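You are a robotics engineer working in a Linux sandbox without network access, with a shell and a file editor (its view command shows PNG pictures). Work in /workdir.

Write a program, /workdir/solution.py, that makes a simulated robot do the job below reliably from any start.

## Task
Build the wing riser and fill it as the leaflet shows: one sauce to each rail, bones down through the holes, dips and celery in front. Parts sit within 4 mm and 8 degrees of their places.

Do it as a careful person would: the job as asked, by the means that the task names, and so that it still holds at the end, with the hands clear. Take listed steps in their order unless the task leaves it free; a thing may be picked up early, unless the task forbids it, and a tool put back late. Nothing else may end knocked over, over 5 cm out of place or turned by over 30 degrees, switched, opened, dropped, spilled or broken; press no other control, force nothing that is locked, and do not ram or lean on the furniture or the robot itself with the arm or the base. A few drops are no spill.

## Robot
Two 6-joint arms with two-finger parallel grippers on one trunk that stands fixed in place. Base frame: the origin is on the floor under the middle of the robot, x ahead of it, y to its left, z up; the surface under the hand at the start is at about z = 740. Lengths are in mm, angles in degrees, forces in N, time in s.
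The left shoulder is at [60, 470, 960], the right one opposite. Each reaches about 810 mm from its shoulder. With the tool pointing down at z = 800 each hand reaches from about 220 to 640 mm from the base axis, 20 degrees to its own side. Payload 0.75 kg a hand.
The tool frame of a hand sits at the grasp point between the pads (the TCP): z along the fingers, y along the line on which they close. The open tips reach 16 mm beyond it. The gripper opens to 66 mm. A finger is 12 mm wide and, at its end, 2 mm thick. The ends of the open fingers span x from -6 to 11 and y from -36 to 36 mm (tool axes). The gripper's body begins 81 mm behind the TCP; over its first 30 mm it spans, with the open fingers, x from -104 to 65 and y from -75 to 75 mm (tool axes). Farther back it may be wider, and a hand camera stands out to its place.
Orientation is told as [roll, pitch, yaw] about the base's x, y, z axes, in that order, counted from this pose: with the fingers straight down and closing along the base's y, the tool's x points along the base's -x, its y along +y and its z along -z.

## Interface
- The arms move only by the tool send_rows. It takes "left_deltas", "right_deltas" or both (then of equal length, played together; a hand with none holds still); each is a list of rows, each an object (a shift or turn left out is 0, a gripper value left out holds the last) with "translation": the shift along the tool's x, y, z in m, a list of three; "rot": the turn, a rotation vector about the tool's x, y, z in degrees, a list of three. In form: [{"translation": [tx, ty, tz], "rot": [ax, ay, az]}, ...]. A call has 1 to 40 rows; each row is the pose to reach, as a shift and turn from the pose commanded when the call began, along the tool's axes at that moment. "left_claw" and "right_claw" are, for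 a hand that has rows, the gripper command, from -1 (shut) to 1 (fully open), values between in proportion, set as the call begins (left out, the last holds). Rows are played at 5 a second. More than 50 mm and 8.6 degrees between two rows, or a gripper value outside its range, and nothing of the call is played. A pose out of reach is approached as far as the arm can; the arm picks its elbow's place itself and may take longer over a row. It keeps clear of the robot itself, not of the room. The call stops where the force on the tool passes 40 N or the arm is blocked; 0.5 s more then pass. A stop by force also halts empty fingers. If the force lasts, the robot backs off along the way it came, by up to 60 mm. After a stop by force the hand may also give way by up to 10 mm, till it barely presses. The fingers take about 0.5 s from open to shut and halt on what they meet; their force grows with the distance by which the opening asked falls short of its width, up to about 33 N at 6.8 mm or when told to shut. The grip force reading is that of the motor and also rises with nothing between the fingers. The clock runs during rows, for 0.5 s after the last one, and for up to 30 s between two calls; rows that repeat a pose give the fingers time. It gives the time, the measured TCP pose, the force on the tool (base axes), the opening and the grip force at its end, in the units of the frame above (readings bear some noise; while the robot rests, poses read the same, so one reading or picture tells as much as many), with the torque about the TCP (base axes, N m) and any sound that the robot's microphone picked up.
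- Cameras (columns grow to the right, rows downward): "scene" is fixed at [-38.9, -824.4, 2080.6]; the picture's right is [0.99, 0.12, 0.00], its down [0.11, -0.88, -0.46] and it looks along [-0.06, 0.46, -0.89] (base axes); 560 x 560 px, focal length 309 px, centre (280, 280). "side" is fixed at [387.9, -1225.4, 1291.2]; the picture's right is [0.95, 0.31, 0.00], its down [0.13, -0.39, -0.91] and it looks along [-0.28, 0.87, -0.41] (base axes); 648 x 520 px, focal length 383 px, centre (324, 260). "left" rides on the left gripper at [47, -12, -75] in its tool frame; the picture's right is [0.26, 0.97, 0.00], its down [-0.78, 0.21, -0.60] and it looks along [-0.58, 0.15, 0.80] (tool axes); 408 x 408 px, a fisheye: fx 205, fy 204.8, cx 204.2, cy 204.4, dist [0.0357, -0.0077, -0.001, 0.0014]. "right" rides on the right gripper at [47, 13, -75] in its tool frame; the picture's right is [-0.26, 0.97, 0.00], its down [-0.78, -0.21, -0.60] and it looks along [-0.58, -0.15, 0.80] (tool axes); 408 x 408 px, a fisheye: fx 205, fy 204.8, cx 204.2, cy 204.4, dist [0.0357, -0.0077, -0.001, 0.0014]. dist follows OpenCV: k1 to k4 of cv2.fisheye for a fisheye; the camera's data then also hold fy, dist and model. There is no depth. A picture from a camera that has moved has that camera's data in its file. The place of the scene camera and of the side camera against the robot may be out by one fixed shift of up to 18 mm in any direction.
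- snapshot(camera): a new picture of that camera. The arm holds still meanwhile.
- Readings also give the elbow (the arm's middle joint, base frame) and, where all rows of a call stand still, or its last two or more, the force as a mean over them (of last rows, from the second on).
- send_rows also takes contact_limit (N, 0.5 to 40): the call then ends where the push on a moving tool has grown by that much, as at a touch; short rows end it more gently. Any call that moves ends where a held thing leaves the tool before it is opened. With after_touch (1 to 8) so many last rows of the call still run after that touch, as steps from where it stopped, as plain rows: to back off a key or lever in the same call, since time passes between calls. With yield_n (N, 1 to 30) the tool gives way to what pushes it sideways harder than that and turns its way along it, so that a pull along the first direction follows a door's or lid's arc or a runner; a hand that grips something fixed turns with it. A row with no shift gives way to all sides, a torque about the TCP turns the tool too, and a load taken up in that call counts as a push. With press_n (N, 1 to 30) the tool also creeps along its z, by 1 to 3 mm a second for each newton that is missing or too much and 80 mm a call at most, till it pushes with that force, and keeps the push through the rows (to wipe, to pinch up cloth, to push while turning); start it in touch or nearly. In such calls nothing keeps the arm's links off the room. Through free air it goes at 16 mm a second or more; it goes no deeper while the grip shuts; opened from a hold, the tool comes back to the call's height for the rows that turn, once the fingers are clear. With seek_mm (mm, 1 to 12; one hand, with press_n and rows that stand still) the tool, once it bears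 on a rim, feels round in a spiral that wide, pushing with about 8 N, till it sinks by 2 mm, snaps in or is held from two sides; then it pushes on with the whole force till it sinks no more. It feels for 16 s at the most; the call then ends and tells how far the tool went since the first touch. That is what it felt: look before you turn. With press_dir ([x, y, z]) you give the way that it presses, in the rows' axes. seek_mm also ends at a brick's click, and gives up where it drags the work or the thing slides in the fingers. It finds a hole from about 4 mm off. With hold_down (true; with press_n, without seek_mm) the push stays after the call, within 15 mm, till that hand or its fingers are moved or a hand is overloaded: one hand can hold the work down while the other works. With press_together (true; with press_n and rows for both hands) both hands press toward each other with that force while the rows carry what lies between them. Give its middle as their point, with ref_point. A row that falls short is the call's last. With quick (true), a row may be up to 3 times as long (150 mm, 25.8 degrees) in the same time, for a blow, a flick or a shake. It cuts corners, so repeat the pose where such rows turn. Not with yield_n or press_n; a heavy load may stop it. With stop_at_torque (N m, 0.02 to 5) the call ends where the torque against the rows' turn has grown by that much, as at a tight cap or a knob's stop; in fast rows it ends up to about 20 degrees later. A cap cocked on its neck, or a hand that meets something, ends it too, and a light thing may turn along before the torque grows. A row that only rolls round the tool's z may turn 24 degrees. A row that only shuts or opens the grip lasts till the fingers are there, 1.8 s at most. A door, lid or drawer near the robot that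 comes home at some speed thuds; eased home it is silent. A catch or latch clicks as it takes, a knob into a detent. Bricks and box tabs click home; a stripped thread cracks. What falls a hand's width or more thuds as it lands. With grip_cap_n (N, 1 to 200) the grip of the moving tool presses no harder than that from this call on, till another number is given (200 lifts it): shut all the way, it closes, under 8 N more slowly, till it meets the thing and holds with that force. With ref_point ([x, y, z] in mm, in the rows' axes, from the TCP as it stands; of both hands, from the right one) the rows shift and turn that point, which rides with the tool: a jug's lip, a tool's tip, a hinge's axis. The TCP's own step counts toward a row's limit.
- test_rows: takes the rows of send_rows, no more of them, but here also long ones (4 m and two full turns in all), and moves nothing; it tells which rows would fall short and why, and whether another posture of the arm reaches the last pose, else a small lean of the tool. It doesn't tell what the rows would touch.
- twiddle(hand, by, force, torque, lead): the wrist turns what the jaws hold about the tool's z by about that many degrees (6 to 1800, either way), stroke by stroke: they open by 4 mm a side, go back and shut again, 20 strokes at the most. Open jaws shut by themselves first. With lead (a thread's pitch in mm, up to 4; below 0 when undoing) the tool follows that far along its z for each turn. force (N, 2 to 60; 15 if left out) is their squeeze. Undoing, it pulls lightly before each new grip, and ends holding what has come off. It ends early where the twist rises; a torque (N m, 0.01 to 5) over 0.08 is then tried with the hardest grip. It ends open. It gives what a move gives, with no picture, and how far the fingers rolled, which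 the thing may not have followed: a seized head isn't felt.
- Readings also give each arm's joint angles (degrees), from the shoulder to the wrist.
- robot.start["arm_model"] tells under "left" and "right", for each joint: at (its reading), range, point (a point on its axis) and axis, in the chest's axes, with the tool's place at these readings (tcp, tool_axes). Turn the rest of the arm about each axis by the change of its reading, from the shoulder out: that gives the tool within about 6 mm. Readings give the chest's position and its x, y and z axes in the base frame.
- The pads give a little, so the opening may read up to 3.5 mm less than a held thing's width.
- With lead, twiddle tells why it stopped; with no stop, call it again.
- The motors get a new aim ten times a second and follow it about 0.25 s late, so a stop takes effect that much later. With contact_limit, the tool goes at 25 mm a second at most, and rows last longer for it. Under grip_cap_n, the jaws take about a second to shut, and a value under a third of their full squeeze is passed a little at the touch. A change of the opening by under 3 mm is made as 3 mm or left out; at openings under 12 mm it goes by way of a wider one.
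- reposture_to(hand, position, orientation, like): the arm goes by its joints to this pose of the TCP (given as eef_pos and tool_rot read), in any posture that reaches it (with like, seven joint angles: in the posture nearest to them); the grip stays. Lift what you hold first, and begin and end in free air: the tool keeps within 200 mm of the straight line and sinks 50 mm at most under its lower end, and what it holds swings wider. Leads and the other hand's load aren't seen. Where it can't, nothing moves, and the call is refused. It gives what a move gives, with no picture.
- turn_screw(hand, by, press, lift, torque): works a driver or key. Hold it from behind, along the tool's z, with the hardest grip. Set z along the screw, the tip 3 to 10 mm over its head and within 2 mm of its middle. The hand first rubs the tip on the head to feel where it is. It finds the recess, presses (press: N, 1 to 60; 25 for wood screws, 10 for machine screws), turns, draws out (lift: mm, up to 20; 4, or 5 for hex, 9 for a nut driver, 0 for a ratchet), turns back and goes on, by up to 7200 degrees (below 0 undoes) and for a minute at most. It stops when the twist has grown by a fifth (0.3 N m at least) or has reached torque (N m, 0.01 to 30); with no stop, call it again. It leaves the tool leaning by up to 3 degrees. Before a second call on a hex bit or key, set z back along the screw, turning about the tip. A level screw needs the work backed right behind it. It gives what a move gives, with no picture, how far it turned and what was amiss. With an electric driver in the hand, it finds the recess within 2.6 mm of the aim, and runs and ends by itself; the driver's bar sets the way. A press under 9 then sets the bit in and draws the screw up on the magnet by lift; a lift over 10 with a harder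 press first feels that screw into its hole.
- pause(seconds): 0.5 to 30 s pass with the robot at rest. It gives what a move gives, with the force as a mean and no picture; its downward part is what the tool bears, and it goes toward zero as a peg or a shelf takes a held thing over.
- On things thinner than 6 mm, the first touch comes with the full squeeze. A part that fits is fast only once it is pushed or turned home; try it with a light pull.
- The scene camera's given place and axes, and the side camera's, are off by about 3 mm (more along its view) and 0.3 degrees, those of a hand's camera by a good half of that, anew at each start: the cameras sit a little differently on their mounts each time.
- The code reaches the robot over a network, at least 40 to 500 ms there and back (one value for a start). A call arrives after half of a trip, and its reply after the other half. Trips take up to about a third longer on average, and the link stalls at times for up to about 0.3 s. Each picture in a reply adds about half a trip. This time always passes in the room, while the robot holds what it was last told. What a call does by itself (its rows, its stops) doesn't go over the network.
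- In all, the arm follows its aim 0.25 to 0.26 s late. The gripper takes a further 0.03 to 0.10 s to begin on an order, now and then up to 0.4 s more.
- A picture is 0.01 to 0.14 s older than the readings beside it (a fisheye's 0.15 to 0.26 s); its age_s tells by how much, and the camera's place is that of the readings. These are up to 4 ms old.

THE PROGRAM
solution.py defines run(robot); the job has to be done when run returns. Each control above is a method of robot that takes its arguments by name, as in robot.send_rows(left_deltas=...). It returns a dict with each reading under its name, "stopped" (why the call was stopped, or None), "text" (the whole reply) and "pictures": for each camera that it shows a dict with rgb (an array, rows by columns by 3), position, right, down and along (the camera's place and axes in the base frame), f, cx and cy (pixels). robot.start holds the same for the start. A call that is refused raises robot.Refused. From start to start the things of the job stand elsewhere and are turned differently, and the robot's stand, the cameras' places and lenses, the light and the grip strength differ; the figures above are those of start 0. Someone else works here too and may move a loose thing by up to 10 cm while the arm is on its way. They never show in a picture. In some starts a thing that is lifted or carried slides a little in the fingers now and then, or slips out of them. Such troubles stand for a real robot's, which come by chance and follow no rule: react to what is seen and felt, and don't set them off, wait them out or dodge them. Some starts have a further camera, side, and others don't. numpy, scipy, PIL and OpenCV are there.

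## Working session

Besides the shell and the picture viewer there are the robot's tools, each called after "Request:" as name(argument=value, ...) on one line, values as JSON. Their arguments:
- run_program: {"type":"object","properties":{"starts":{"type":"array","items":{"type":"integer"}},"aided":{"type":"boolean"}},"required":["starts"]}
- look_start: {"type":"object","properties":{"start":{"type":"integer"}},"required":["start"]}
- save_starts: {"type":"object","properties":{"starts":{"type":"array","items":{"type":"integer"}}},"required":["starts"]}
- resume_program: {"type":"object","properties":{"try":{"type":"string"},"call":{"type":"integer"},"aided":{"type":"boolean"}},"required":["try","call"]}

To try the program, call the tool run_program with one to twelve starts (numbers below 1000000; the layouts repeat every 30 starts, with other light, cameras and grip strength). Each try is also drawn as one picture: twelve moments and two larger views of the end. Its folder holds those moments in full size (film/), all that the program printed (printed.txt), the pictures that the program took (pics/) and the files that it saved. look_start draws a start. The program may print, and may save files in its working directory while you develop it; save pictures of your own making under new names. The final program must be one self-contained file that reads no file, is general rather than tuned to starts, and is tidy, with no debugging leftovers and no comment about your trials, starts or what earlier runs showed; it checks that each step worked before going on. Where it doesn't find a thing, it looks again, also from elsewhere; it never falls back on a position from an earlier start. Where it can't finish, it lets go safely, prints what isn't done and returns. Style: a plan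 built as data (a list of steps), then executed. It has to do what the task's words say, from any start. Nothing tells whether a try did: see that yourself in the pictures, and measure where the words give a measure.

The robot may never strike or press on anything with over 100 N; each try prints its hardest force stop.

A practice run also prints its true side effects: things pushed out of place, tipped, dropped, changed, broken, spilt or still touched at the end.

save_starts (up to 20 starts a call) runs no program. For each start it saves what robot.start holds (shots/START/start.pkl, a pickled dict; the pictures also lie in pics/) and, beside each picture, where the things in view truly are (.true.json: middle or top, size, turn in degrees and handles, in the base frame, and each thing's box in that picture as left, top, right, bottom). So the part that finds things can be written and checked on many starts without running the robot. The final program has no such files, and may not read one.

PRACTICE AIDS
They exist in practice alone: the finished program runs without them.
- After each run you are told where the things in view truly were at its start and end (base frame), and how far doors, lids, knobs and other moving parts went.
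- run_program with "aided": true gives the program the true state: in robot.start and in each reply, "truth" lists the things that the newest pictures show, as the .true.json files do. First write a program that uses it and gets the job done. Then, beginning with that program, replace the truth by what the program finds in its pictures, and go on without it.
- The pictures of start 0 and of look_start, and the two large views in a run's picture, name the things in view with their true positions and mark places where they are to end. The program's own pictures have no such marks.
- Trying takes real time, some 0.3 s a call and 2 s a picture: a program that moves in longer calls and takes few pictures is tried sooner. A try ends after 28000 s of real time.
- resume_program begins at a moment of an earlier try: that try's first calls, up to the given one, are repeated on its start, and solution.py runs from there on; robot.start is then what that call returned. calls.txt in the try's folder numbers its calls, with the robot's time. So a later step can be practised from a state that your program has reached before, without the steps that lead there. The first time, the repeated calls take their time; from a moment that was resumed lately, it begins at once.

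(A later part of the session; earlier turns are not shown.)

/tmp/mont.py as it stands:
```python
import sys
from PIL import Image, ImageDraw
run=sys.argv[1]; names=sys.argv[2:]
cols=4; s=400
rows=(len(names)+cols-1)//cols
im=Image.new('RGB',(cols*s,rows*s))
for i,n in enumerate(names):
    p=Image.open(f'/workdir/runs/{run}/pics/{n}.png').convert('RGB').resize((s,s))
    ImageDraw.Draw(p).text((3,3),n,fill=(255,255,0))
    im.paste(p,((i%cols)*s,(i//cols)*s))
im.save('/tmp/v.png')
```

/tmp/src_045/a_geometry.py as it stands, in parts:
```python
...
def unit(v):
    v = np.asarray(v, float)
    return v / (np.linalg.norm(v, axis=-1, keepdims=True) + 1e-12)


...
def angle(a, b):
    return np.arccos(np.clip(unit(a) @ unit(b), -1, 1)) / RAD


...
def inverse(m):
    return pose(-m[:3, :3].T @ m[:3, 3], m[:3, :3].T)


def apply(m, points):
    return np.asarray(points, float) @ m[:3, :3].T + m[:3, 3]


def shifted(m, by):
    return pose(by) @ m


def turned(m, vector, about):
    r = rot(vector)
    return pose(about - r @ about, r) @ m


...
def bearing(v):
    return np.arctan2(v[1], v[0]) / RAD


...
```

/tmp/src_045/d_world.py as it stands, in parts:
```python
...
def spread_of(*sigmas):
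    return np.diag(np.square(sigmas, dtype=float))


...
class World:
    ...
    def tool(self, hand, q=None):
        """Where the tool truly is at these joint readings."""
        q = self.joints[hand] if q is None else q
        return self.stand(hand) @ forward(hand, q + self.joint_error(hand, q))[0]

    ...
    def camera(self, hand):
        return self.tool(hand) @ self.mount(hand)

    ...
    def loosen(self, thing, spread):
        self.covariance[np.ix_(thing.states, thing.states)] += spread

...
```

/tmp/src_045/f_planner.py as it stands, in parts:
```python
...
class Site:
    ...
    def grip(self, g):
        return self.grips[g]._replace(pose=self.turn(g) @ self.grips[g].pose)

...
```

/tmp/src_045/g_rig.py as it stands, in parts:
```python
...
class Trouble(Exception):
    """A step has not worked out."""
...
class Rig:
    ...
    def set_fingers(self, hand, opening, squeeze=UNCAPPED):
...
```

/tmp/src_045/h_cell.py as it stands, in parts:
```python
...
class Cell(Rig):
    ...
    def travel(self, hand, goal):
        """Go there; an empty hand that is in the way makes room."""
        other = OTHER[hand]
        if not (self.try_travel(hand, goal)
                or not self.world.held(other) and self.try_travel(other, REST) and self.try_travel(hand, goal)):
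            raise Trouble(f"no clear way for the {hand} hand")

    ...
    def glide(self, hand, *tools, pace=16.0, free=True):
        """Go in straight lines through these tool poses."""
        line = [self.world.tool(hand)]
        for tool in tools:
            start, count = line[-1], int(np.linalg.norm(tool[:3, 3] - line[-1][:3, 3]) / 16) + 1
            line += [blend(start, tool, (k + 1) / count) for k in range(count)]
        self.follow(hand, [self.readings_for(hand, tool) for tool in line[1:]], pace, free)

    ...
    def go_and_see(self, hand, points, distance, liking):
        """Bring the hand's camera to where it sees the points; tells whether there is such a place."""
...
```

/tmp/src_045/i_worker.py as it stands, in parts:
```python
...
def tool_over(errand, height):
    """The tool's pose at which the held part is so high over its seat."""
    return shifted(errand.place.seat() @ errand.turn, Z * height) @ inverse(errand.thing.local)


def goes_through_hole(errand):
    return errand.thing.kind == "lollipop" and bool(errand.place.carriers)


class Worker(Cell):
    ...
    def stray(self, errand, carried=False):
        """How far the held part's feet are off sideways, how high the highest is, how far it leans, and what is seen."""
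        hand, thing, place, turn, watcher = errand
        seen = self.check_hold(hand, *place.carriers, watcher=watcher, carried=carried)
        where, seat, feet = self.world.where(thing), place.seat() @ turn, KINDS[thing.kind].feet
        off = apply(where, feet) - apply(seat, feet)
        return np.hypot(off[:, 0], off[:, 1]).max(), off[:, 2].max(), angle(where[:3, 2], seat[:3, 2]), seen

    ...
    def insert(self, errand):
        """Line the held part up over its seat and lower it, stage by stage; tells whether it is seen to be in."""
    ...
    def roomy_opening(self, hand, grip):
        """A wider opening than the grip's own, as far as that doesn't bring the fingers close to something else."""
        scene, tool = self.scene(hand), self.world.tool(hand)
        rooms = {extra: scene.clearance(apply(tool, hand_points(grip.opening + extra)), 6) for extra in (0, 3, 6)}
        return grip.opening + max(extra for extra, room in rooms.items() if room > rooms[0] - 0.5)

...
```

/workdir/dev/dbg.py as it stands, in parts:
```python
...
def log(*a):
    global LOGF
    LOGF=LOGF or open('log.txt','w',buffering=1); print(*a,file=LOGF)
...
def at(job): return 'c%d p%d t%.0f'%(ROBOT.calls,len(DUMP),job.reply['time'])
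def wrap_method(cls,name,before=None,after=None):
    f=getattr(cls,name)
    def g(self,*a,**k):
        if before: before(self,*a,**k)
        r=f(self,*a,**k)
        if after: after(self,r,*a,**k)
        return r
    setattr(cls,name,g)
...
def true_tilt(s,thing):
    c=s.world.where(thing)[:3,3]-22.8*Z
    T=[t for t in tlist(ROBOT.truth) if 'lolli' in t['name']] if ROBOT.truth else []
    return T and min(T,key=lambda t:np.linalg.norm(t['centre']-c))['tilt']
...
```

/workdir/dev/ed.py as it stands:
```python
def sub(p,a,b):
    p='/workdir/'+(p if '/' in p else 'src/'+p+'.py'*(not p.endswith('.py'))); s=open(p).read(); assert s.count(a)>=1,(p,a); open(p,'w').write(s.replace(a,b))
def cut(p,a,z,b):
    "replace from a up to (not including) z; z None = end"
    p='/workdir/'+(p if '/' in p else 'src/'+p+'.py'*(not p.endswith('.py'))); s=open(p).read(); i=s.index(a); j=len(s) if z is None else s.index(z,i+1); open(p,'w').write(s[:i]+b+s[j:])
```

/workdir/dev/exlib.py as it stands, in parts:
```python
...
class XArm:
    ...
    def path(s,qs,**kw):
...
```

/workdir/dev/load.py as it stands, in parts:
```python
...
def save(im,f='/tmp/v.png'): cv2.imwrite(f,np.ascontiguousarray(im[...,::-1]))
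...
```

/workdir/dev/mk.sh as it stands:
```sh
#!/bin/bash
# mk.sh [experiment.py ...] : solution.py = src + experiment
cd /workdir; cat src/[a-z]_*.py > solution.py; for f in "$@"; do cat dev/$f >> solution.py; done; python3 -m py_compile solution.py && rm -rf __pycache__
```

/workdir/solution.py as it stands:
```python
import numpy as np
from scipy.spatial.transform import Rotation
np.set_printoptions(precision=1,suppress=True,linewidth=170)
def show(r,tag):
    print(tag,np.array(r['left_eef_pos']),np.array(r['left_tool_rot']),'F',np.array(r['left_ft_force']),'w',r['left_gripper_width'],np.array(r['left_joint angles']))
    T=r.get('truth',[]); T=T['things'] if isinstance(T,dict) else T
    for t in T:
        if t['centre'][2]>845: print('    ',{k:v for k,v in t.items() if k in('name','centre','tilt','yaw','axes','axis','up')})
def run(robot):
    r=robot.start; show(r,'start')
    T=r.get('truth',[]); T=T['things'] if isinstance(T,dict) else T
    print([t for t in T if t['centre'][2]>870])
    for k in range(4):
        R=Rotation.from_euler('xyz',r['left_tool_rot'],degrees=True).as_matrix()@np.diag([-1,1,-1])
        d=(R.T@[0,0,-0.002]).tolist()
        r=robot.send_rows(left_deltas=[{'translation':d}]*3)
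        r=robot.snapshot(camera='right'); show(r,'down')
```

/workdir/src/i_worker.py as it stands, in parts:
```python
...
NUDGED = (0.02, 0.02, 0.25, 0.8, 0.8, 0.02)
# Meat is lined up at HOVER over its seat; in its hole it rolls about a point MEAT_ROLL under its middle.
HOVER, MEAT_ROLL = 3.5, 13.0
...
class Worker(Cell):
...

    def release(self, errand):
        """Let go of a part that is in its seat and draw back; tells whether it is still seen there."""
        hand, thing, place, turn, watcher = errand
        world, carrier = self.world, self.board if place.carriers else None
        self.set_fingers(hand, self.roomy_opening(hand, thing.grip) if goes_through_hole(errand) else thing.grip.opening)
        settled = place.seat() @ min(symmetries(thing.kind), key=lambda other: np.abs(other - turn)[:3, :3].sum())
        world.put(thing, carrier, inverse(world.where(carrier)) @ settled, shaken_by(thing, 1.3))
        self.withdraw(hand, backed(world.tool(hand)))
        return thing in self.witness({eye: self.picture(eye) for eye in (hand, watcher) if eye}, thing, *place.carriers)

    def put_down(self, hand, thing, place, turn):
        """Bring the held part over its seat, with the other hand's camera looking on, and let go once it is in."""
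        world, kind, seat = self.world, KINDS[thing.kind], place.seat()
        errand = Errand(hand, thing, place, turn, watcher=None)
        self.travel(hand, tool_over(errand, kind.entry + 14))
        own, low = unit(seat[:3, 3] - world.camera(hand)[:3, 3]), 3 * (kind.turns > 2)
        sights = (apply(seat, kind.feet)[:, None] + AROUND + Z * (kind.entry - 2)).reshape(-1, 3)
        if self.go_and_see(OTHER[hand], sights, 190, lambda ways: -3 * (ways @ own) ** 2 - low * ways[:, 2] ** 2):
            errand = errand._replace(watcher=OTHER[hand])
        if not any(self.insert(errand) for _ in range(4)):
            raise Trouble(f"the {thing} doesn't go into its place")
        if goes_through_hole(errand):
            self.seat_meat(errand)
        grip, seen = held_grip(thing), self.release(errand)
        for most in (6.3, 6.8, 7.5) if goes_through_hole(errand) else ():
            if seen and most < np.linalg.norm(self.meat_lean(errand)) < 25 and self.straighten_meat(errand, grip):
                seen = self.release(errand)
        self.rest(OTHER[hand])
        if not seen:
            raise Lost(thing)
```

Request:
resume_program(try="045_start355", call=434, aided=true)

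```text
start 355: the program crashed; ended at 716 s after 2 calls; force stops 0; side effects: wings lemon is still touched; picture: runs/046_start355/film.png
truly, at the start (base frame, mm): wing riser board middle [509.0, 31.0, 752.0], turned -91.0 degrees; drip pan middle [465.0, 318.0, 752.0], turned -90.0 degrees; stepped side middle [469.0, 477.0, 802.0], turned -90.0 degrees; stepped side middle [469.0, 433.0, 802.0], turned -90.0 degrees; wing rail middle [570.0, 365.0, 757.0], turned -90.0 degrees; buffalo chicken lollipop middle [556.0, -225.0, 760.0], turned -87.0 degrees; buffalo chicken lollipop middle [659.0, -279.0, 760.0], turned -87.0 degrees; buffalo chicken lollipop middle [452.0, -171.0, 760.0], turned -87.0 degrees; wing rail middle [626.0, 365.0, 757.0], turned -90.0 degrees; barbecue chicken lollipop middle [652.0, -159.0, 760.0], turned -87.0 degrees; barbecue chicken lollipop middle [456.0, -230.0, 760.0], turned -87.0 degrees; barbecue chicken lollipop middle [559.0, -284.0, 760.0], turned -87.0 degrees; wing rail middle [682.0, 365.0, 757.0], turned -90.0 degrees; lemon chicken lollipop middle [459.0, -290.0, 760.0], turned -87.0 degrees; lemon chicken lollipop middle [552.0, -165.0, 760.0], turned -87.0 degrees; lemon chicken lollipop middle [655.0, -218.0, 760.0], turned -87.0 degrees
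truly, at the end (base frame, mm): wing riser board middle [510.0, 31.0, 752.0], turned -91.0 degrees; drip pan middle [550.0, 30.0, 768.0], turned 90.0 degrees; stepped side middle [552.0, 127.0, 806.0], turned -91.0 degrees; stepped side middle [548.0, -68.0, 806.0], turned -91.0 degrees; wing rail middle [504.0, 30.0, 815.0], turned -91.0 degrees; buffalo chicken lollipop middle [556.0, -225.0, 760.0], turned -87.0 degrees; buffalo chicken lollipop middle [659.0, -279.0, 760.0], turned -87.0 degrees; buffalo chicken lollipop middle [452.0, -171.0, 760.0], turned -87.0 degrees; wing rail middle [597.0, 28.0, 855.0], turned -91.0 degrees; barbecue chicken lollipop middle [652.0, -159.0, 760.0], turned -87.0 degrees; barbecue chicken lollipop middle [456.0, -230.0, 760.0], turned -87.0 degrees; barbecue chicken lollipop middle [559.0, -284.0, 760.0], turned -87.0 degrees; wing rail middle [550.0, 29.0, 835.0], turned -91.0 degrees; lemon chicken lollipop middle [459.0, -290.0, 760.0], turned -87.0 degrees; lemon chicken lollipop middle [597.0, 26.0, 901.0], turned 119.0 degrees; lemon chicken lollipop middle [655.0, -218.0, 760.0], turned -87.0 degrees
start [598.9  34.  929.4] [ -0.1  52.8 115.4] F [ 0.4 -0.7  4. ] w 33.3 [ 31.9  47.6   0.   55.5  44.7  37.8 120.7]
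     {'name': 'wing rail', 'centre': [597.0, 29.0, 855.0], 'yaw': -91.0, 'tilt': 0}
     {'name': 'lemon chicken lollipop', 'centre': [597.0, 26.0, 901.0], 'yaw': 119.0, 'tilt': 7}
[{'name': 'lemon chicken lollipop', 'centre': [597.0, 26.0, 901.0], 'size': [35.0, 35.0, 83.0], 'yaw': 119.0, 'tilt': 7, 'foot_top_z': [857.0, 946.0]}]
Traceback (most recent call last):
  File "solution.py", line 17, in run
    r=robot.snapshot(camera='right'); show(r,'down')
                                      ~~~~^^^^^^^^^^
  File "solution.py", line 5, in show
    print(tag,np.array(r['left_eef_pos']),np.array(r['left_tool_rot']),'F',np.array(r['left_ft_force']),'w',r['left_gripper_width'],np.array(r['left_joint angles']))
                       ~^^^^^^^^^^^^^^^^
KeyError: 'left_eef_pos'
```

```bash
cd /workdir; dev/mk.sh; cat dev/ed.py; ls runs/045_start377/pics | grep png | tail -130 | tr '\n' ' '; cat dev/shove.py | head -40
```

```text
def sub(p,a,b):
    p='/workdir/'+(p if '/' in p else 'src/'+p+'.py'*(not p.endswith('.py'))); s=open(p).read(); assert s.count(a)>=1,(p,a); open(p,'w').write(s.replace(a,b))
def cut(p,a,z,b):
    "replace from a up to (not including) z; z None = end"
    p='/workdir/'+(p if '/' in p else 'src/'+p+'.py'*(not p.endswith('.py'))); s=open(p).read(); i=s.index(a); j=len(s) if z is None else s.index(z,i+1); open(p,'w').write(s[:i]+b+s[j:])
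692_left.png 694_right.png 695_left.png 697_right.png 698_left.png 702_right.png 703_left.png 710_right.png 712_right.png 714_right.png 720_right.png 724_right.png 729_left.png 732_left.png 734_left.png 740_left.png 741_right.png 750_left.png 751_right.png 753_left.png 754_right.png 756_left.png 757_right.png 759_left.png 760_right.png 762_left.png 763_right.png 765_left.png 766_right.png 768_left.png 769_right.png 771_left.png 772_right.png 774_left.png 775_right.png 777_left.png 778_right.png 782_left.png 783_right.png 787_left.png 789_left.png 792_left.png 795_left.png 796_right.png 798_left.png 799_right.png 801_left.png 802_right.png 804_left.png 805_right.png 809_left.png 810_right.png 820_right.png 822_right.png 824_right.png 829_right.png 835_right.png 840_left.png 842_left.png 844_left.png 850_left.png 851_right.png 860_left.png 861_right.png 863_left.png 864_right.png 866_left.png 867_right.png 869_left.png 870_right.png 873_left.png 874_right.png 876_left.png 877_right.png 879_left.png 880_right.png 882_left.png 883_right.png 885_left.png 886_right.png 888_left.png 889_right.png 891_left.png 892_right.png 896_left.png 897_right.png 905_right.png 907_right.png 909_right.png 916_right.png 924_right.png 925_left.png 927_right.png 928_left.png 930_right.png 931_left.png 933_right.png 934_left.png 936_right.png 937_left.png 939_right.png 940_left.png 942_right.png 943_left.png 945_right.png 946_left.png 948_right.png 949_left.png 951_right.png 952_left.png 956_right.png 957_left.png 963_right.png 965_right.png 967_right.png 972_right.png 979_right.png 980_left.png 982_right.png 983_left.png 985_right.png 986_left.png 988_right.png 989_left.png 991_right.png 992_left.png 994_right.png 995_left.png 997_right.png 998_left.png 
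_carry=Job.carry_out
def carry(self,step):
    W=self.world
    free=[t for t in W.things if t.kind=='rail' and not t.step]
    if step.kind=='lollipop':
        self.todo=self.todo[:1]; raise SystemError('rails done')
    if step.kind=='rail' and len(free)==1 and not getattr(self,'shoved',0):
        self.shoved=1; rail=free[0]; where=W.where(rail); by=[24,27,30][int(self.robot.start['left_eef_pos'][0]*10)%3]
        turn=max(symmetries('rail'),key=lambda t:(where@t)[0,0]); sc=self.scene_about(rail)
        gs=[g._replace(pose=turn@g.pose) for g in grips((-28,0,5),Y,50,5,[-35],touch=(4,0,17))]
        g=min(gs,key=lambda g:strain(W,'left',where@g.pose)+sc.crowding([where@g.pose],60,.3))
        self.reach_in('left',rail,g); self.glide('left',shifted(W.tool('left'),(where@turn)[:3,0]*(by+7)),pace=3,free=False)
        self.withdraw('left',backed(W.tool('left'))); print('shoved',by)
        raise Lost(rail)
    return _carry(self,step)
Job.carry_out=carry
```

```bash
cd /workdir; ls runs/045_start377/pics | grep png | grep -E '^1[0-9]{3}' | awk -F_ '$1>1230' | sed 's/.png//' | tr '\n' ' '; N=$(ls runs/045_start377/pics | grep png | grep -E '^1[0-9]{3}' | awk -F_ '$1>1255' | sed 's/.png//' | awk 'NR%3==0' | head -30); cat > /tmp/mont3.py <<'E'
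import sys
from PIL import Image, ImageDraw
run=sys.argv[1]; names=sys.argv[2:]
cols=6; s=260
rows=(len(names)+cols-1)//cols
im=Image.new('RGB',(cols*s,rows*s))
for i,n in enumerate(names):
    p=Image.open(f'/workdir/runs/{run}/pics/{n}.png').convert('RGB').resize((s,s))
    ImageDraw.Draw(p).text((3,3),n,fill=(255,255,0))
    im.paste(p,((i%cols)*s,(i//cols)*s))
im.save('/tmp/v.png')
E
python3 /tmp/mont3.py 045_start377 $N
```

```text
1231_right 1234_right 1236_right 1241_right 1247_right 1251_left 1254_left 1257_left 1266_left 1267_right 1277_left 1278_right 1280_left 1281_right 1283_left 1284_right 1286_left 1287_right 1292_left 1293_right 1302_left 1305_left 1308_left 1311_left 1317_left 1320_left 1322_left 1328_left 1336_left 1337_right 1345_right 1351_left 1352_right 1362_left 1363_right 1365_left 1366_right 1368_left 1369_right 1371_left 1372_right 1374_left 1375_right 1377_left 1378_right 1380_left 1381_right 1383_left 1384_right 1388_left 1389_right 1398_left 1401_left 1404_left 1407_left 1413_left 1416_left 1418_left 1423_left 1430_left 1431_right 1433_left 1434_right 1436_left 1437_right 1441_left 1442_right 1452_right 1459_right 1462_right 1465_right 1468_right 1475_right 1477_right 1479_right 1484_right 1490_right 1492_right 1494_right 1499_right 1502_left 1505_left 1511_right 1514_right 
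```

View /tmp/v.png

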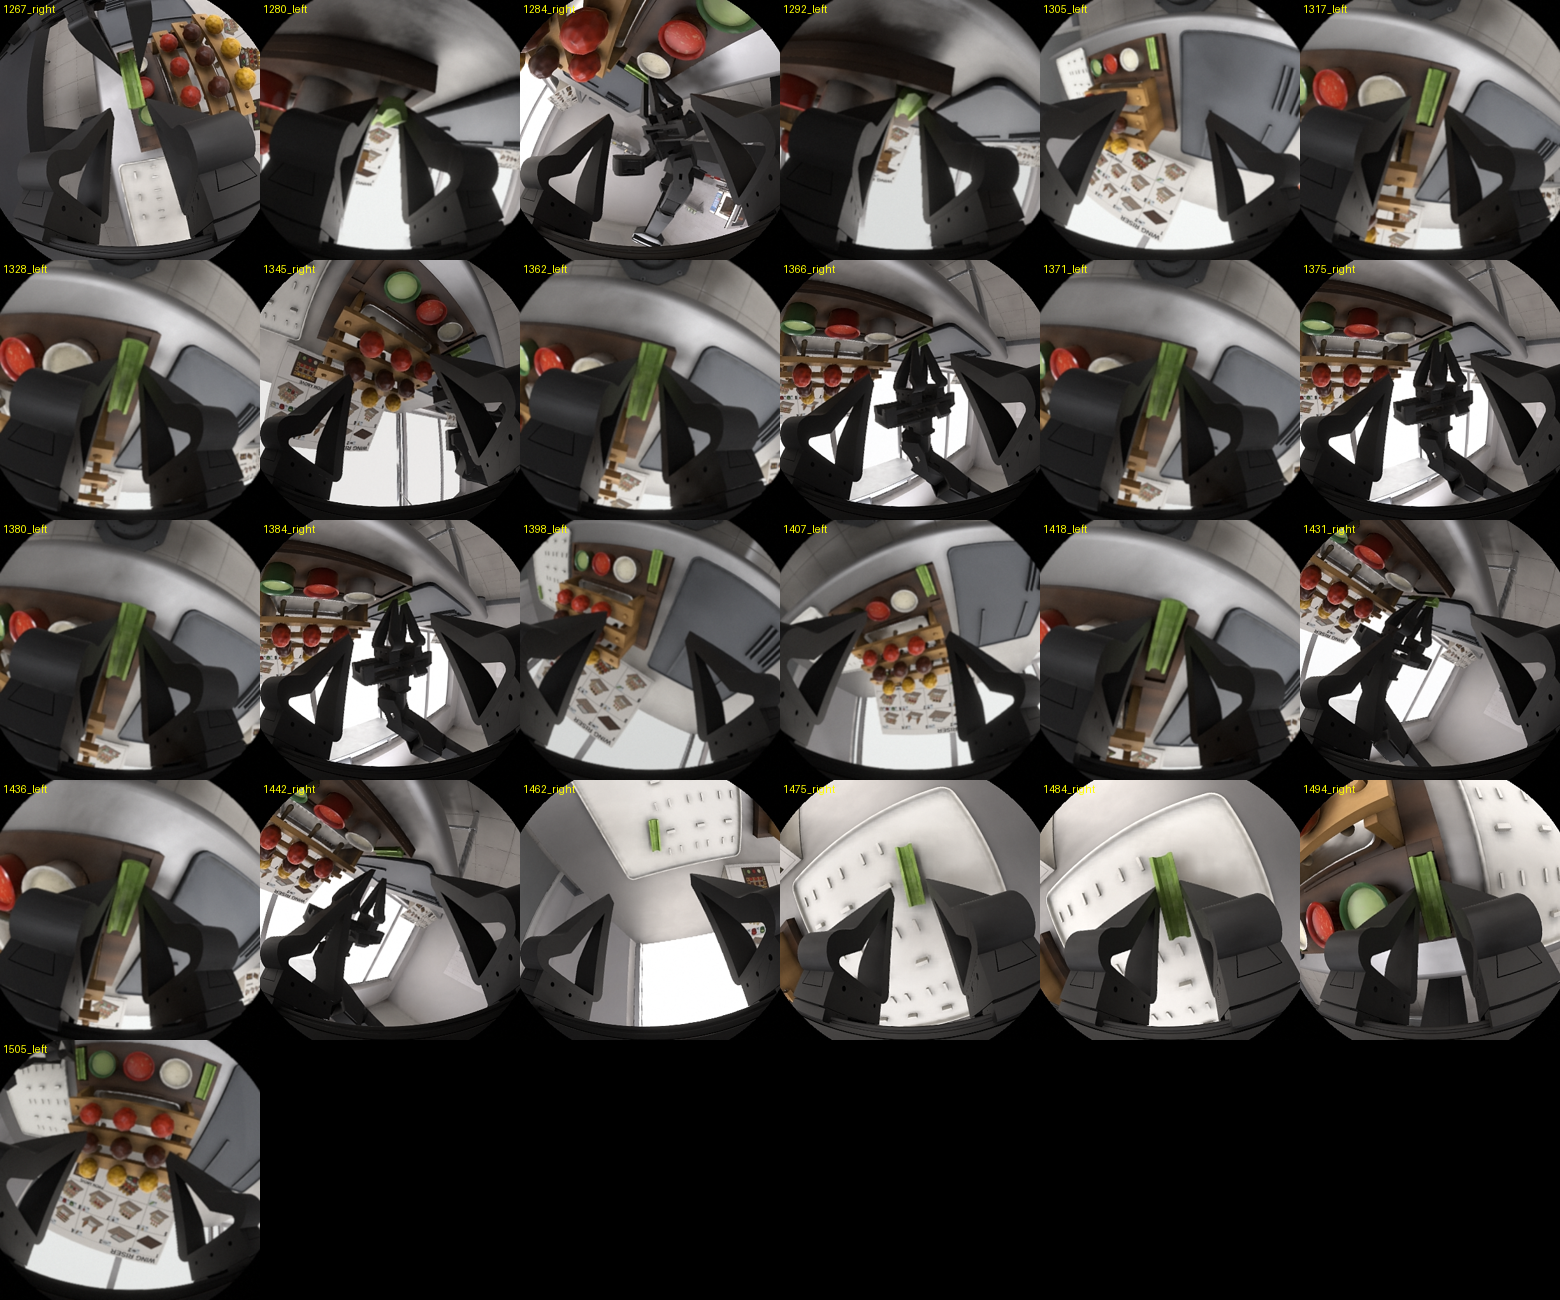

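```bash
cd /workdir; python3 /tmp/mont.py 045_start377 1286_left 1287_right 1292_left 1293_right 1305_left 1311_left 1317_left 1320_left 1322_left 1328_left 1336_left 1337_right; for n in 1286_left 1292_left 1305_left 1311_left 1317_left 1320_left 1322_left 1328_left 1336_left 1362_left; do echo $n $(cut -c1-140 runs/045_start377/pics/$n.json); done
```

```text
1286_left {"position": [369.6, 141.3, 790.7], "right": [-0.2427, 0.9386, -0.2452], "down": [0.0156, 0.2565, 0.9664], "along": [0.97, 0.2308, -0.0769],
1292_left {"position": [330.4, 142.8, 808.5], "right": [-0.2428, 0.9424, -0.2304], "down": [0.0344, 0.2458, 0.9687], "along": [0.9695, 0.2273, -0.0921
1305_left {"position": [405.4, 316.9, 1003.6], "right": [0.0099, 0.9182, -0.3961], "down": [0.7859, 0.2378, 0.5709], "along": [0.6183, -0.317, -0.7192
1311_left {"position": [346.6, 169.3, 998.5], "right": [0.3037, 0.9526, 0.0161], "down": [0.5646, -0.1936, 0.8023], "along": [0.7675, -0.2345, -0.5966
1317_left {"position": [379.5, 148.5, 897.6], "right": [-0.365, 0.9307, 0.0252], "down": [0.7457, 0.276, 0.6064], "along": [0.5574, 0.2401, -0.7948],
1320_left {"position": [378.6, 150.8, 873.8], "right": [-0.38, 0.9244, 0.0329], "down": [0.7451, 0.2848, 0.6031], "along": [0.5481, 0.2536, -0.7971],
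1322_left {"position": [379.5, 152.8, 852.2], "right": [-0.3812, 0.924, 0.0273], "down": [0.7413, 0.288, 0.6062], "along": [0.5523, 0.2513, -0.7949],
1328_left {"position": [379.0, 149.8, 878.0], "right": [-0.3584, 0.9329, 0.0357], "down": [0.753, 0.2663, 0.6017], "along": [0.5519, 0.2425, -0.7979],
1336_left {"position": [523.7, 176.9, 872.2], "right": [0.3169, -0.9482, -0.0223], "down": [-0.7675, -0.2702, 0.5813], "along": [-0.5572, -0.167, -0.8
1362_left {"position": [374.1, 164.3, 885.4], "right": [-0.3208, 0.9445, -0.0722], "down": [0.7631, 0.3027, 0.5709], "along": [0.561, 0.128, -0.8179],
```

View /tmp/v.png

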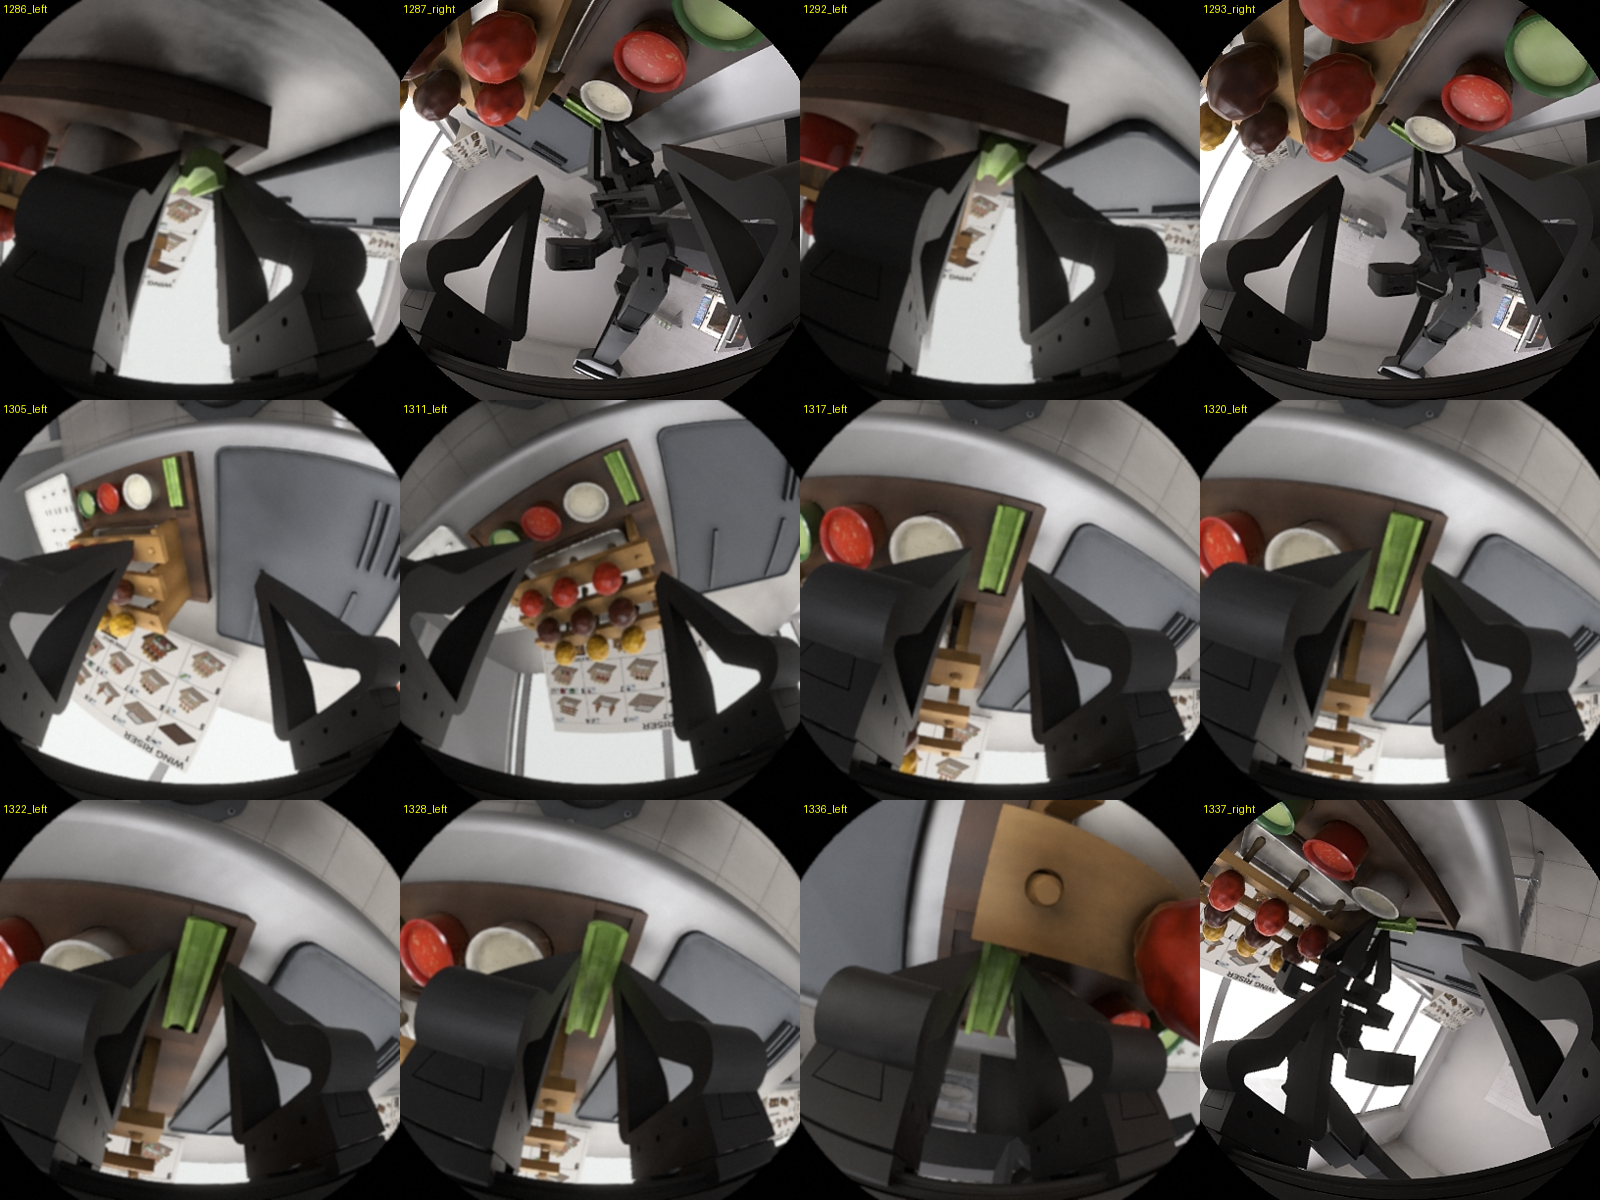

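```bash
cd /workdir; for n in 1287_right 1293_right; do echo $n $(cut -c1-140 runs/045_start377/pics/$n.json); done; sed -n 100,200p src/b_shapes.py; python3 - <<'E'
from PIL import Image, ImageDraw
L=[('1283_left',(130,90,290,250)),('1286_left',(130,90,290,250)),('1292_left',(130,90,290,250)),('1284_right',(140,60,280,200)),('1287_right',(140,60,280,200)),('1293_right',(160,90,300,230))]
im=Image.new('RGB',(1500,1000))
for i,(n,b) in enumerate(L):
    p=Image.open(f'/workdir/runs/045_start377/pics/{n}.png').convert('RGB').crop(b).resize((500,500),Image.BICUBIC).point(lambda v:255*(v/255)**0.6)
    ImageDraw.Draw(p).text((3,3),n,fill=(255,255,0)); im.paste(p,((i%3)*500,(i//3)*500))
im.save('/tmp/v.png')
E
```

```text
1287_right {"position": [507.0, -35.7, 905.8], "right": [-0.8313, -0.3722, -0.4128], "down": [-0.4396, -0.0143, 0.8981], "along": [-0.3402, 0.9281, -0.
1293_right {"position": [507.2, -35.2, 905.6], "right": [-0.8309, -0.3719, -0.4138], "down": [-0.4405, -0.0146, 0.8977], "along": [-0.3399, 0.9282, -0.

def rectangle(x, y):
    return [(-x, -y), (x, -y), (x, y), (-x, y)]


# The board's frame lies in the middle of its top, with x to its back.  The other frames lie
# under the middle of the part, but a lollipop's is in its meat, with the bone along -z.
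BOARD_THICKNESS = 20.0
RISER_X, GROOVE_Y, GROOVE_DEPTH = 40.0, 98.0, 12.0
FRONT_X, POCKET_PITCH, POCKET_DEPTH, CELERY_Y = -78.0, 62.0, 4.0, 115.0
STEP_RUN, STEP_TOPS, PEG_HEIGHT = 46.0, (61.6, 81.6, 101.6), 15.4
RAIL_THICKNESS, HOLE_PITCH = 10.0, 58.0
PAN_HEIGHT, RIB_HEIGHT = 16.0, 4.5
MEAT_RADIUS, MEAT_SEAT, BONE_END = 17.3, 20.7, 64.3
CUP_HEIGHT = 31.8
TRAY = TABLE + 4


def board_shape():
    s = Shape()
    s.prism(rectangle(120, 135), X, Y, -BOARD_THICKNESS, 0, "walnut", step=4)
    for side in (-1, 1):
        s.square_hole(RISER_X - 69.7, RISER_X + 69.7, side * GROOVE_Y - 5.35, side * GROOVE_Y + 5.35, 0)
        s.square_hole(FRONT_X - 37.2, FRONT_X + 37.2, side * CELERY_Y - 11.65, side * CELERY_Y + 11.65, 0)
    for k in (-1, 0, 1):
        s.round_hole(np.array([FRONT_X, k * POCKET_PITCH, 0]), 22.7, 28)
    s.solid((-120, -135, -BOARD_THICKNESS), (120, 135, 0))
    for side in (-1, 1):
        s.solid((RISER_X + side * 67, -50, 0), (RISER_X + side * 70, 50, RIB_HEIGHT))
        s.solid((RISER_X - 40, side * 87, 0), (RISER_X + 40, side * 90, RIB_HEIGHT))
    return s.done()


def side_shape():
    s = Shape(heart=50)
    low, middle, high = STEP_TOPS
    s.prism([(-69, 0), (69, 0), (69, high), (23, high), (23, middle), (-23, middle), (-23, low), (-69, low)],
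            X, Z, -4.5, 4.5, "wood")
    for k, top in enumerate(STEP_TOPS):
        x = (k - 1) * STEP_RUN
        s.solid((x - 23, -4.5, 0), (x + 23, 4.5, top))
        s.solid((x - 4, -4, top), (x + 4, 4, top + PEG_HEIGHT), DRUM)
        s.lathe(np.array([x, 0, top]), [(4, 2), (4, 12), (2.8, 14.4), (0, 15.4)], "wood", around=12)
    return s.done()


def rail_shape():
    s = Shape(heart=RAIL_THICKNESS)
    s.prism(rectangle(18, 113), X, Y, 0, RAIL_THICKNESS, "wood")
    for k in (-1, 0, 1):
        s.round_hole(np.array([0, k * HOLE_PITCH, RAIL_THICKNESS]), 7.7, 16)
    for k in (-1, 1):
        s.round_hole(np.array([0, k * GROOVE_Y, RAIL_THICKNESS]), 4.75, 12)
    for k in (-1, 1):
        s.solid((k * 7.7, -113, 0), (k * 18, 113, RAIL_THICKNESS))
        s.solid((-18, k * 7.7, 0), (18, k * (HOLE_PITCH - 7.7), RAIL_THICKNESS))
        s.solid((-18, k * (HOLE_PITCH + 7.7), 0), (18, k * 113, RAIL_THICKNESS))
    return s.done()


def pan_shape():
    """Its bright steel shows a rim and a bottom edge on the near walls, and a rim and the floor's end on the far ones."""
    s = Shape(roughness=0.75)
    for k, (axis, across, along) in itertools.product((-1, 1), [(X, 65, 72 * Y), (Y, 85, 52 * X)]):
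        out = k * axis
        for inset, z, first, second, cue, step in [(0, 15.6, out + Z, out - Z, "light", 3), (0.3, 3, out, -Z, "light", 6),
                                                   (0.5, 15.6, -out, Z, "any", 3), (3, 6, -out, Z, "light", 6)]:
            middle = (across - inset) * out + z * Z
            s.line(middle - along, middle + along, first, second, cue, rim=True, step=step)
        s.solid((across - 3) * out - (148 - across) * (X + Y - axis),
                across * out + (148 - across) * (X + Y - axis) + PAN_HEIGHT * Z)
    s.solid((-63, -83, 0), (63, 83, 1.5))
    return s.done()


def lollipop_shape(colour):
    s = Shape(roughness=0.6)
    s.lathe(np.zeros(3), [(5, -23), (10, -18.5), (13.5, -13.5), (16, -8), (MEAT_RADIUS, 0), (16.4, 6.5), (14, 11.5),
                          (9.5, 16.3), (4.5, 18.4), (0, 18.8)], colour)
    s.lathe(np.zeros(3), [(0, -BONE_END), (4.3, -63.7), (5.3, -60), (5.1, -56), (4.2, -51), (4.3, -25)], "bone", around=16)
    s.solid((-MEAT_RADIUS, -MEAT_RADIUS, -22), (MEAT_RADIUS, MEAT_RADIUS, 20), BALL)
    s.solid((-4.6, -4.6, -BONE_END), (4.6, 4.6, -18), DRUM)
    return s.done()


def cup_shape(colour):
    """Its glossy wall mirrors what is around, so only the rim and the dip go by colour."""
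    s, cue = Shape(roughness=0.35, heart=25, hollow=True), "any" if colour == "pale" else colour
    s.lathe(np.zeros(3), [(0, 0), (20.7, 0), (23.4, 25)], "any", around=36, step=4)
    s.lathe(np.zeros(3), [(25, 29.8), (25, 30.6), (24.6, 31.4), (23.7, CUP_HEIGHT), (22.8, 31.4), (22.4, 30.6)], cue, around=45)
    for out in map(heading, range(0, 360, 8)):
        s.sample(24.7 * out + 29.6 * Z, out, -Z, cue, rim=True)
        if colour == "pale":
            s.sample(20.9 * out + 25 * Z, Z + 0.3 * out, out, colour)
    s.solid((-23.5, -23.5, 0), (23.5, 23.5, CUP_HEIGHT), DRUM)
    return s.done()


def tray_shape(bearers):
    s = Shape()
    s.solid((-165, -140, 0), (165, 140, TRAY - TABLE))
```

View /tmp/v.png

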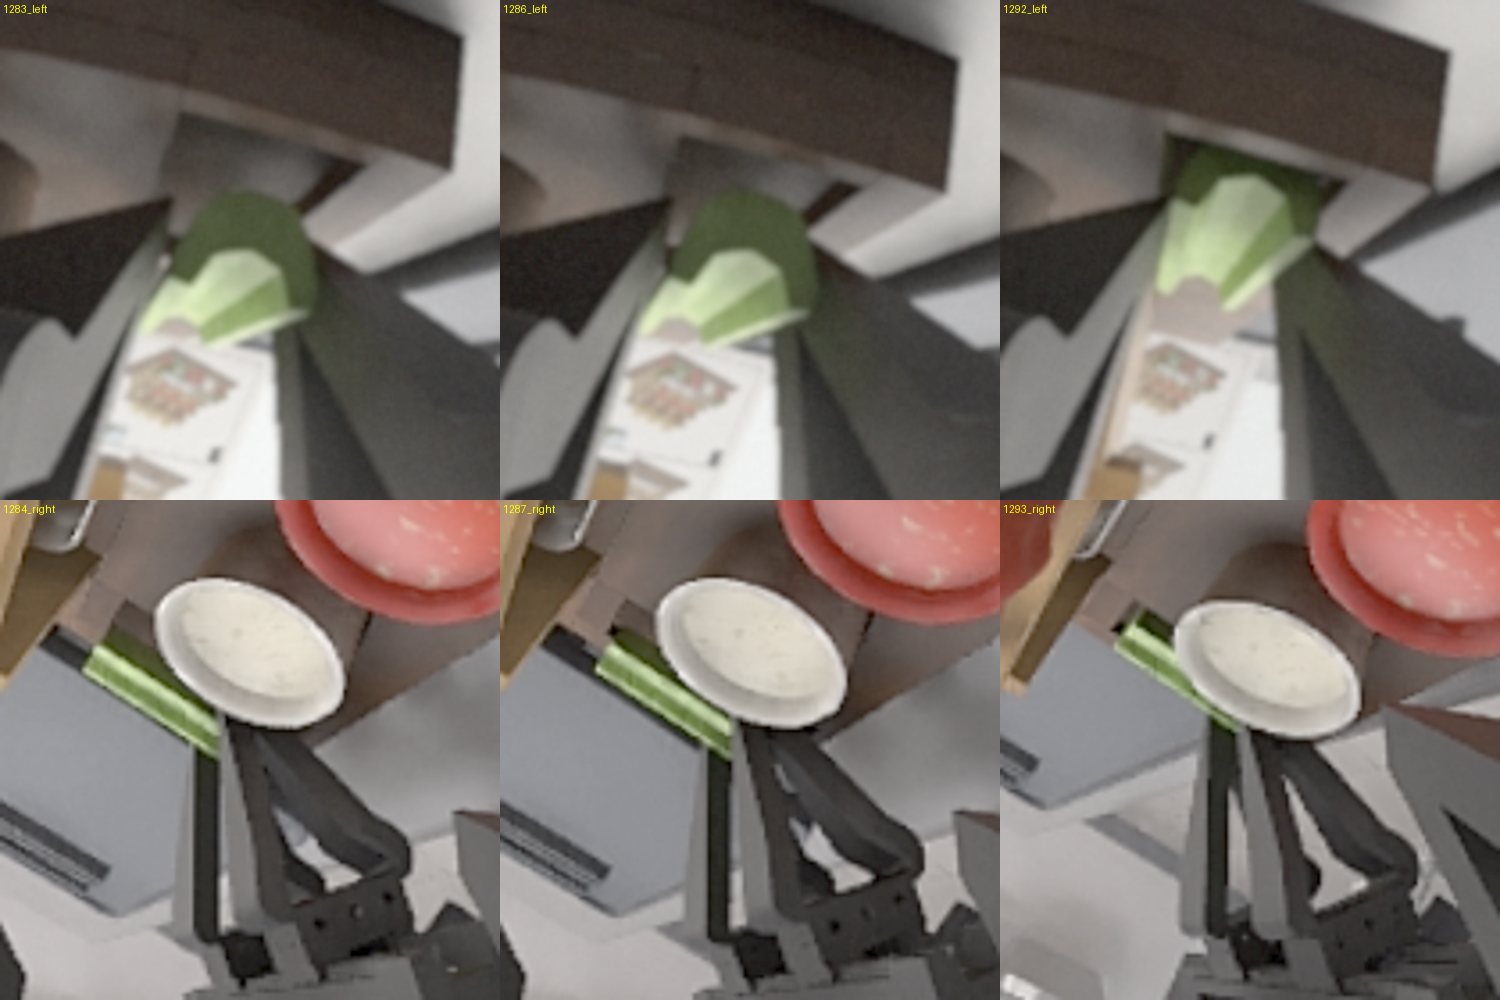

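```bash
cd /workdir; python3 - <<'E'
import sys; sys.path.insert(0,'dev')
from ed import *
cut('i_worker','    def release(self, errand):','        settled = place.seat()','''    def open_over_pocket(self, hand, thing):
        """Fingers that halt early as they open are wedged in the pocket and would carry the board along; they rise first."""
        for _ in range(3):
            self.set_fingers(hand, thing.grip.opening)
            if self.world.widths[hand] > thing.grip.opening - 3:
                return
            self.set_fingers(hand, 0, KINDS[thing.kind].squeeze)
            self.glide(hand, shifted(self.world.tool(hand), Z * 4), pace=4, free=False)
        raise Trouble(f"the fingers can't open at the {thing}")

    def release(self, errand):
        """Let go of a part that is in its seat and draw back; tells whether it is still seen there."""
        hand, thing, place, turn, watcher = errand
        world, carrier = self.world, self.board if place.carriers else None
        if KINDS[thing.kind].drop:
            self.open_over_pocket(hand, thing)
        else:
            self.set_fingers(hand, self.roomy_opening(hand, thing.grip) if goes_through_hole(errand) else thing.grip.opening)
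''')
cut('i_worker','    def put_down(self','        if goes_through_hole(errand):\n            self.seat_meat','''    def post_watcher(self, errand):
        """Have the other hand's camera look on, across the carrying hand's line of sight and across its own last one."""
        hand, thing, place, _, watcher = errand
        world, kind, seat = self.world, KINDS[thing.kind], place.seat()
        own, low = unit((seat - world.camera(hand))[:3, 3]), 3 * (kind.turns > 2)
        last = unit((seat - world.camera(watcher))[:3, 3] * [1, 1, 0]) if watcher else np.zeros(3)
        sights = (apply(seat, kind.feet)[:, None] + AROUND + Z * (kind.entry - 2)).reshape(-1, 3)
        posted = self.go_and_see(OTHER[hand], sights, 190,
                                 lambda ways: -3 * (ways @ own) ** 2 - low * ways[:, 2] ** 2 - 8 * (ways @ last) ** 2)
        return errand._replace(watcher=OTHER[hand]) if posted else errand

    def put_down(self, hand, thing, place, turn):
        """Bring the held part over its seat, with the other hand's camera looking on, and let go once it is in."""
        errand = Errand(hand, thing, place, turn, watcher=None)
        self.travel(hand, tool_over(errand, KINDS[thing.kind].entry + 14))
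        for _ in range(3):
            errand = self.post_watcher(errand)
            if any(self.insert(errand) for _ in range(2)):
                break
            if goes_through_hole(errand):
                self.world.loosen(thing, spread_of(*ROLLED))
                self.stray(errand)
        else:
            raise Trouble(f"the {thing} doesn't go into its place")
''')
sub('i_worker','''# Meat is lined up at HOVER''','''# How far meat may have rolled in the fingers, with its bone's end moving along a line of sight.
ROLLED = (5, 5, 0, 0, 0, 0)
# Meat is lined up at HOVER''')
E
cat > dev/roll.py <<'E'

# fault injection: the estimate of each lollipop is rolled along the first watcher's line of sight; celery is let go too low
_post=Job.post_watcher
def post(self,errand):
    first=errand.watcher is None
    e=_post(self,errand); W=self.world
    if e.watcher:
        line=unit((e.place.seat()-W.camera(e.watcher))[:3,3]); own=unit((W.where(e.thing)-W.camera(e.hand))[:3,3])
        log('    %s watcher az %.0f el %.0f own-to-bone %.0f'%(at(self),bearing(line),np.degrees(np.arcsin(-line[2])),angle(own,-Z)))
        if first and goes_through_hole(e) and not getattr(e.thing,'rolled',0):
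            self.stray(e,carried=True); e.thing.rolled=1; SIGN[0]*=-1
            where=W.where(e.thing); e.thing.local=inverse(W.tool(e.hand))@turned(where,SIGN[0]*7*unit(np.cross(Z,line)),where[:3,3])
            log('    ROLLED',SIGN[0])
    return e
SIGN=[1]
Job.post_watcher=post
wrap_method(Job,'insert',after=lambda s,r,e:goes_through_hole(e) and log('    insert',r,'true tilt',true_tilt(s,e.thing)))
_oop=Job.open_over_pocket
def oop(self,hand,thing):
    if not getattr(thing,'sunk',0):
        thing.sunk=1; self.glide(hand,shifted(self.world.tool(hand),-Z*8),pace=3,free=False); log('    SUNK',self.reply[hand+'_ft_force'])
    _oop(self,hand,thing)
Job.open_over_pocket=oop
wrap_method(Job,'set_fingers',after=lambda s,r,h,o,*a:sys._getframe(2).f_code.co_name=='open_over_pocket' and log('    fingers',o,s.world.widths[h],s.world.tool(h)[:3,3]))
_build_plan=build_plan
def build_plan(*a): return [s for s in _build_plan(*a) if s.kind not in ('cup',) and s.colour not in ('red','brown')]
E
dev/mk.sh dbg.py roll.py
```

```text
(no output)
```

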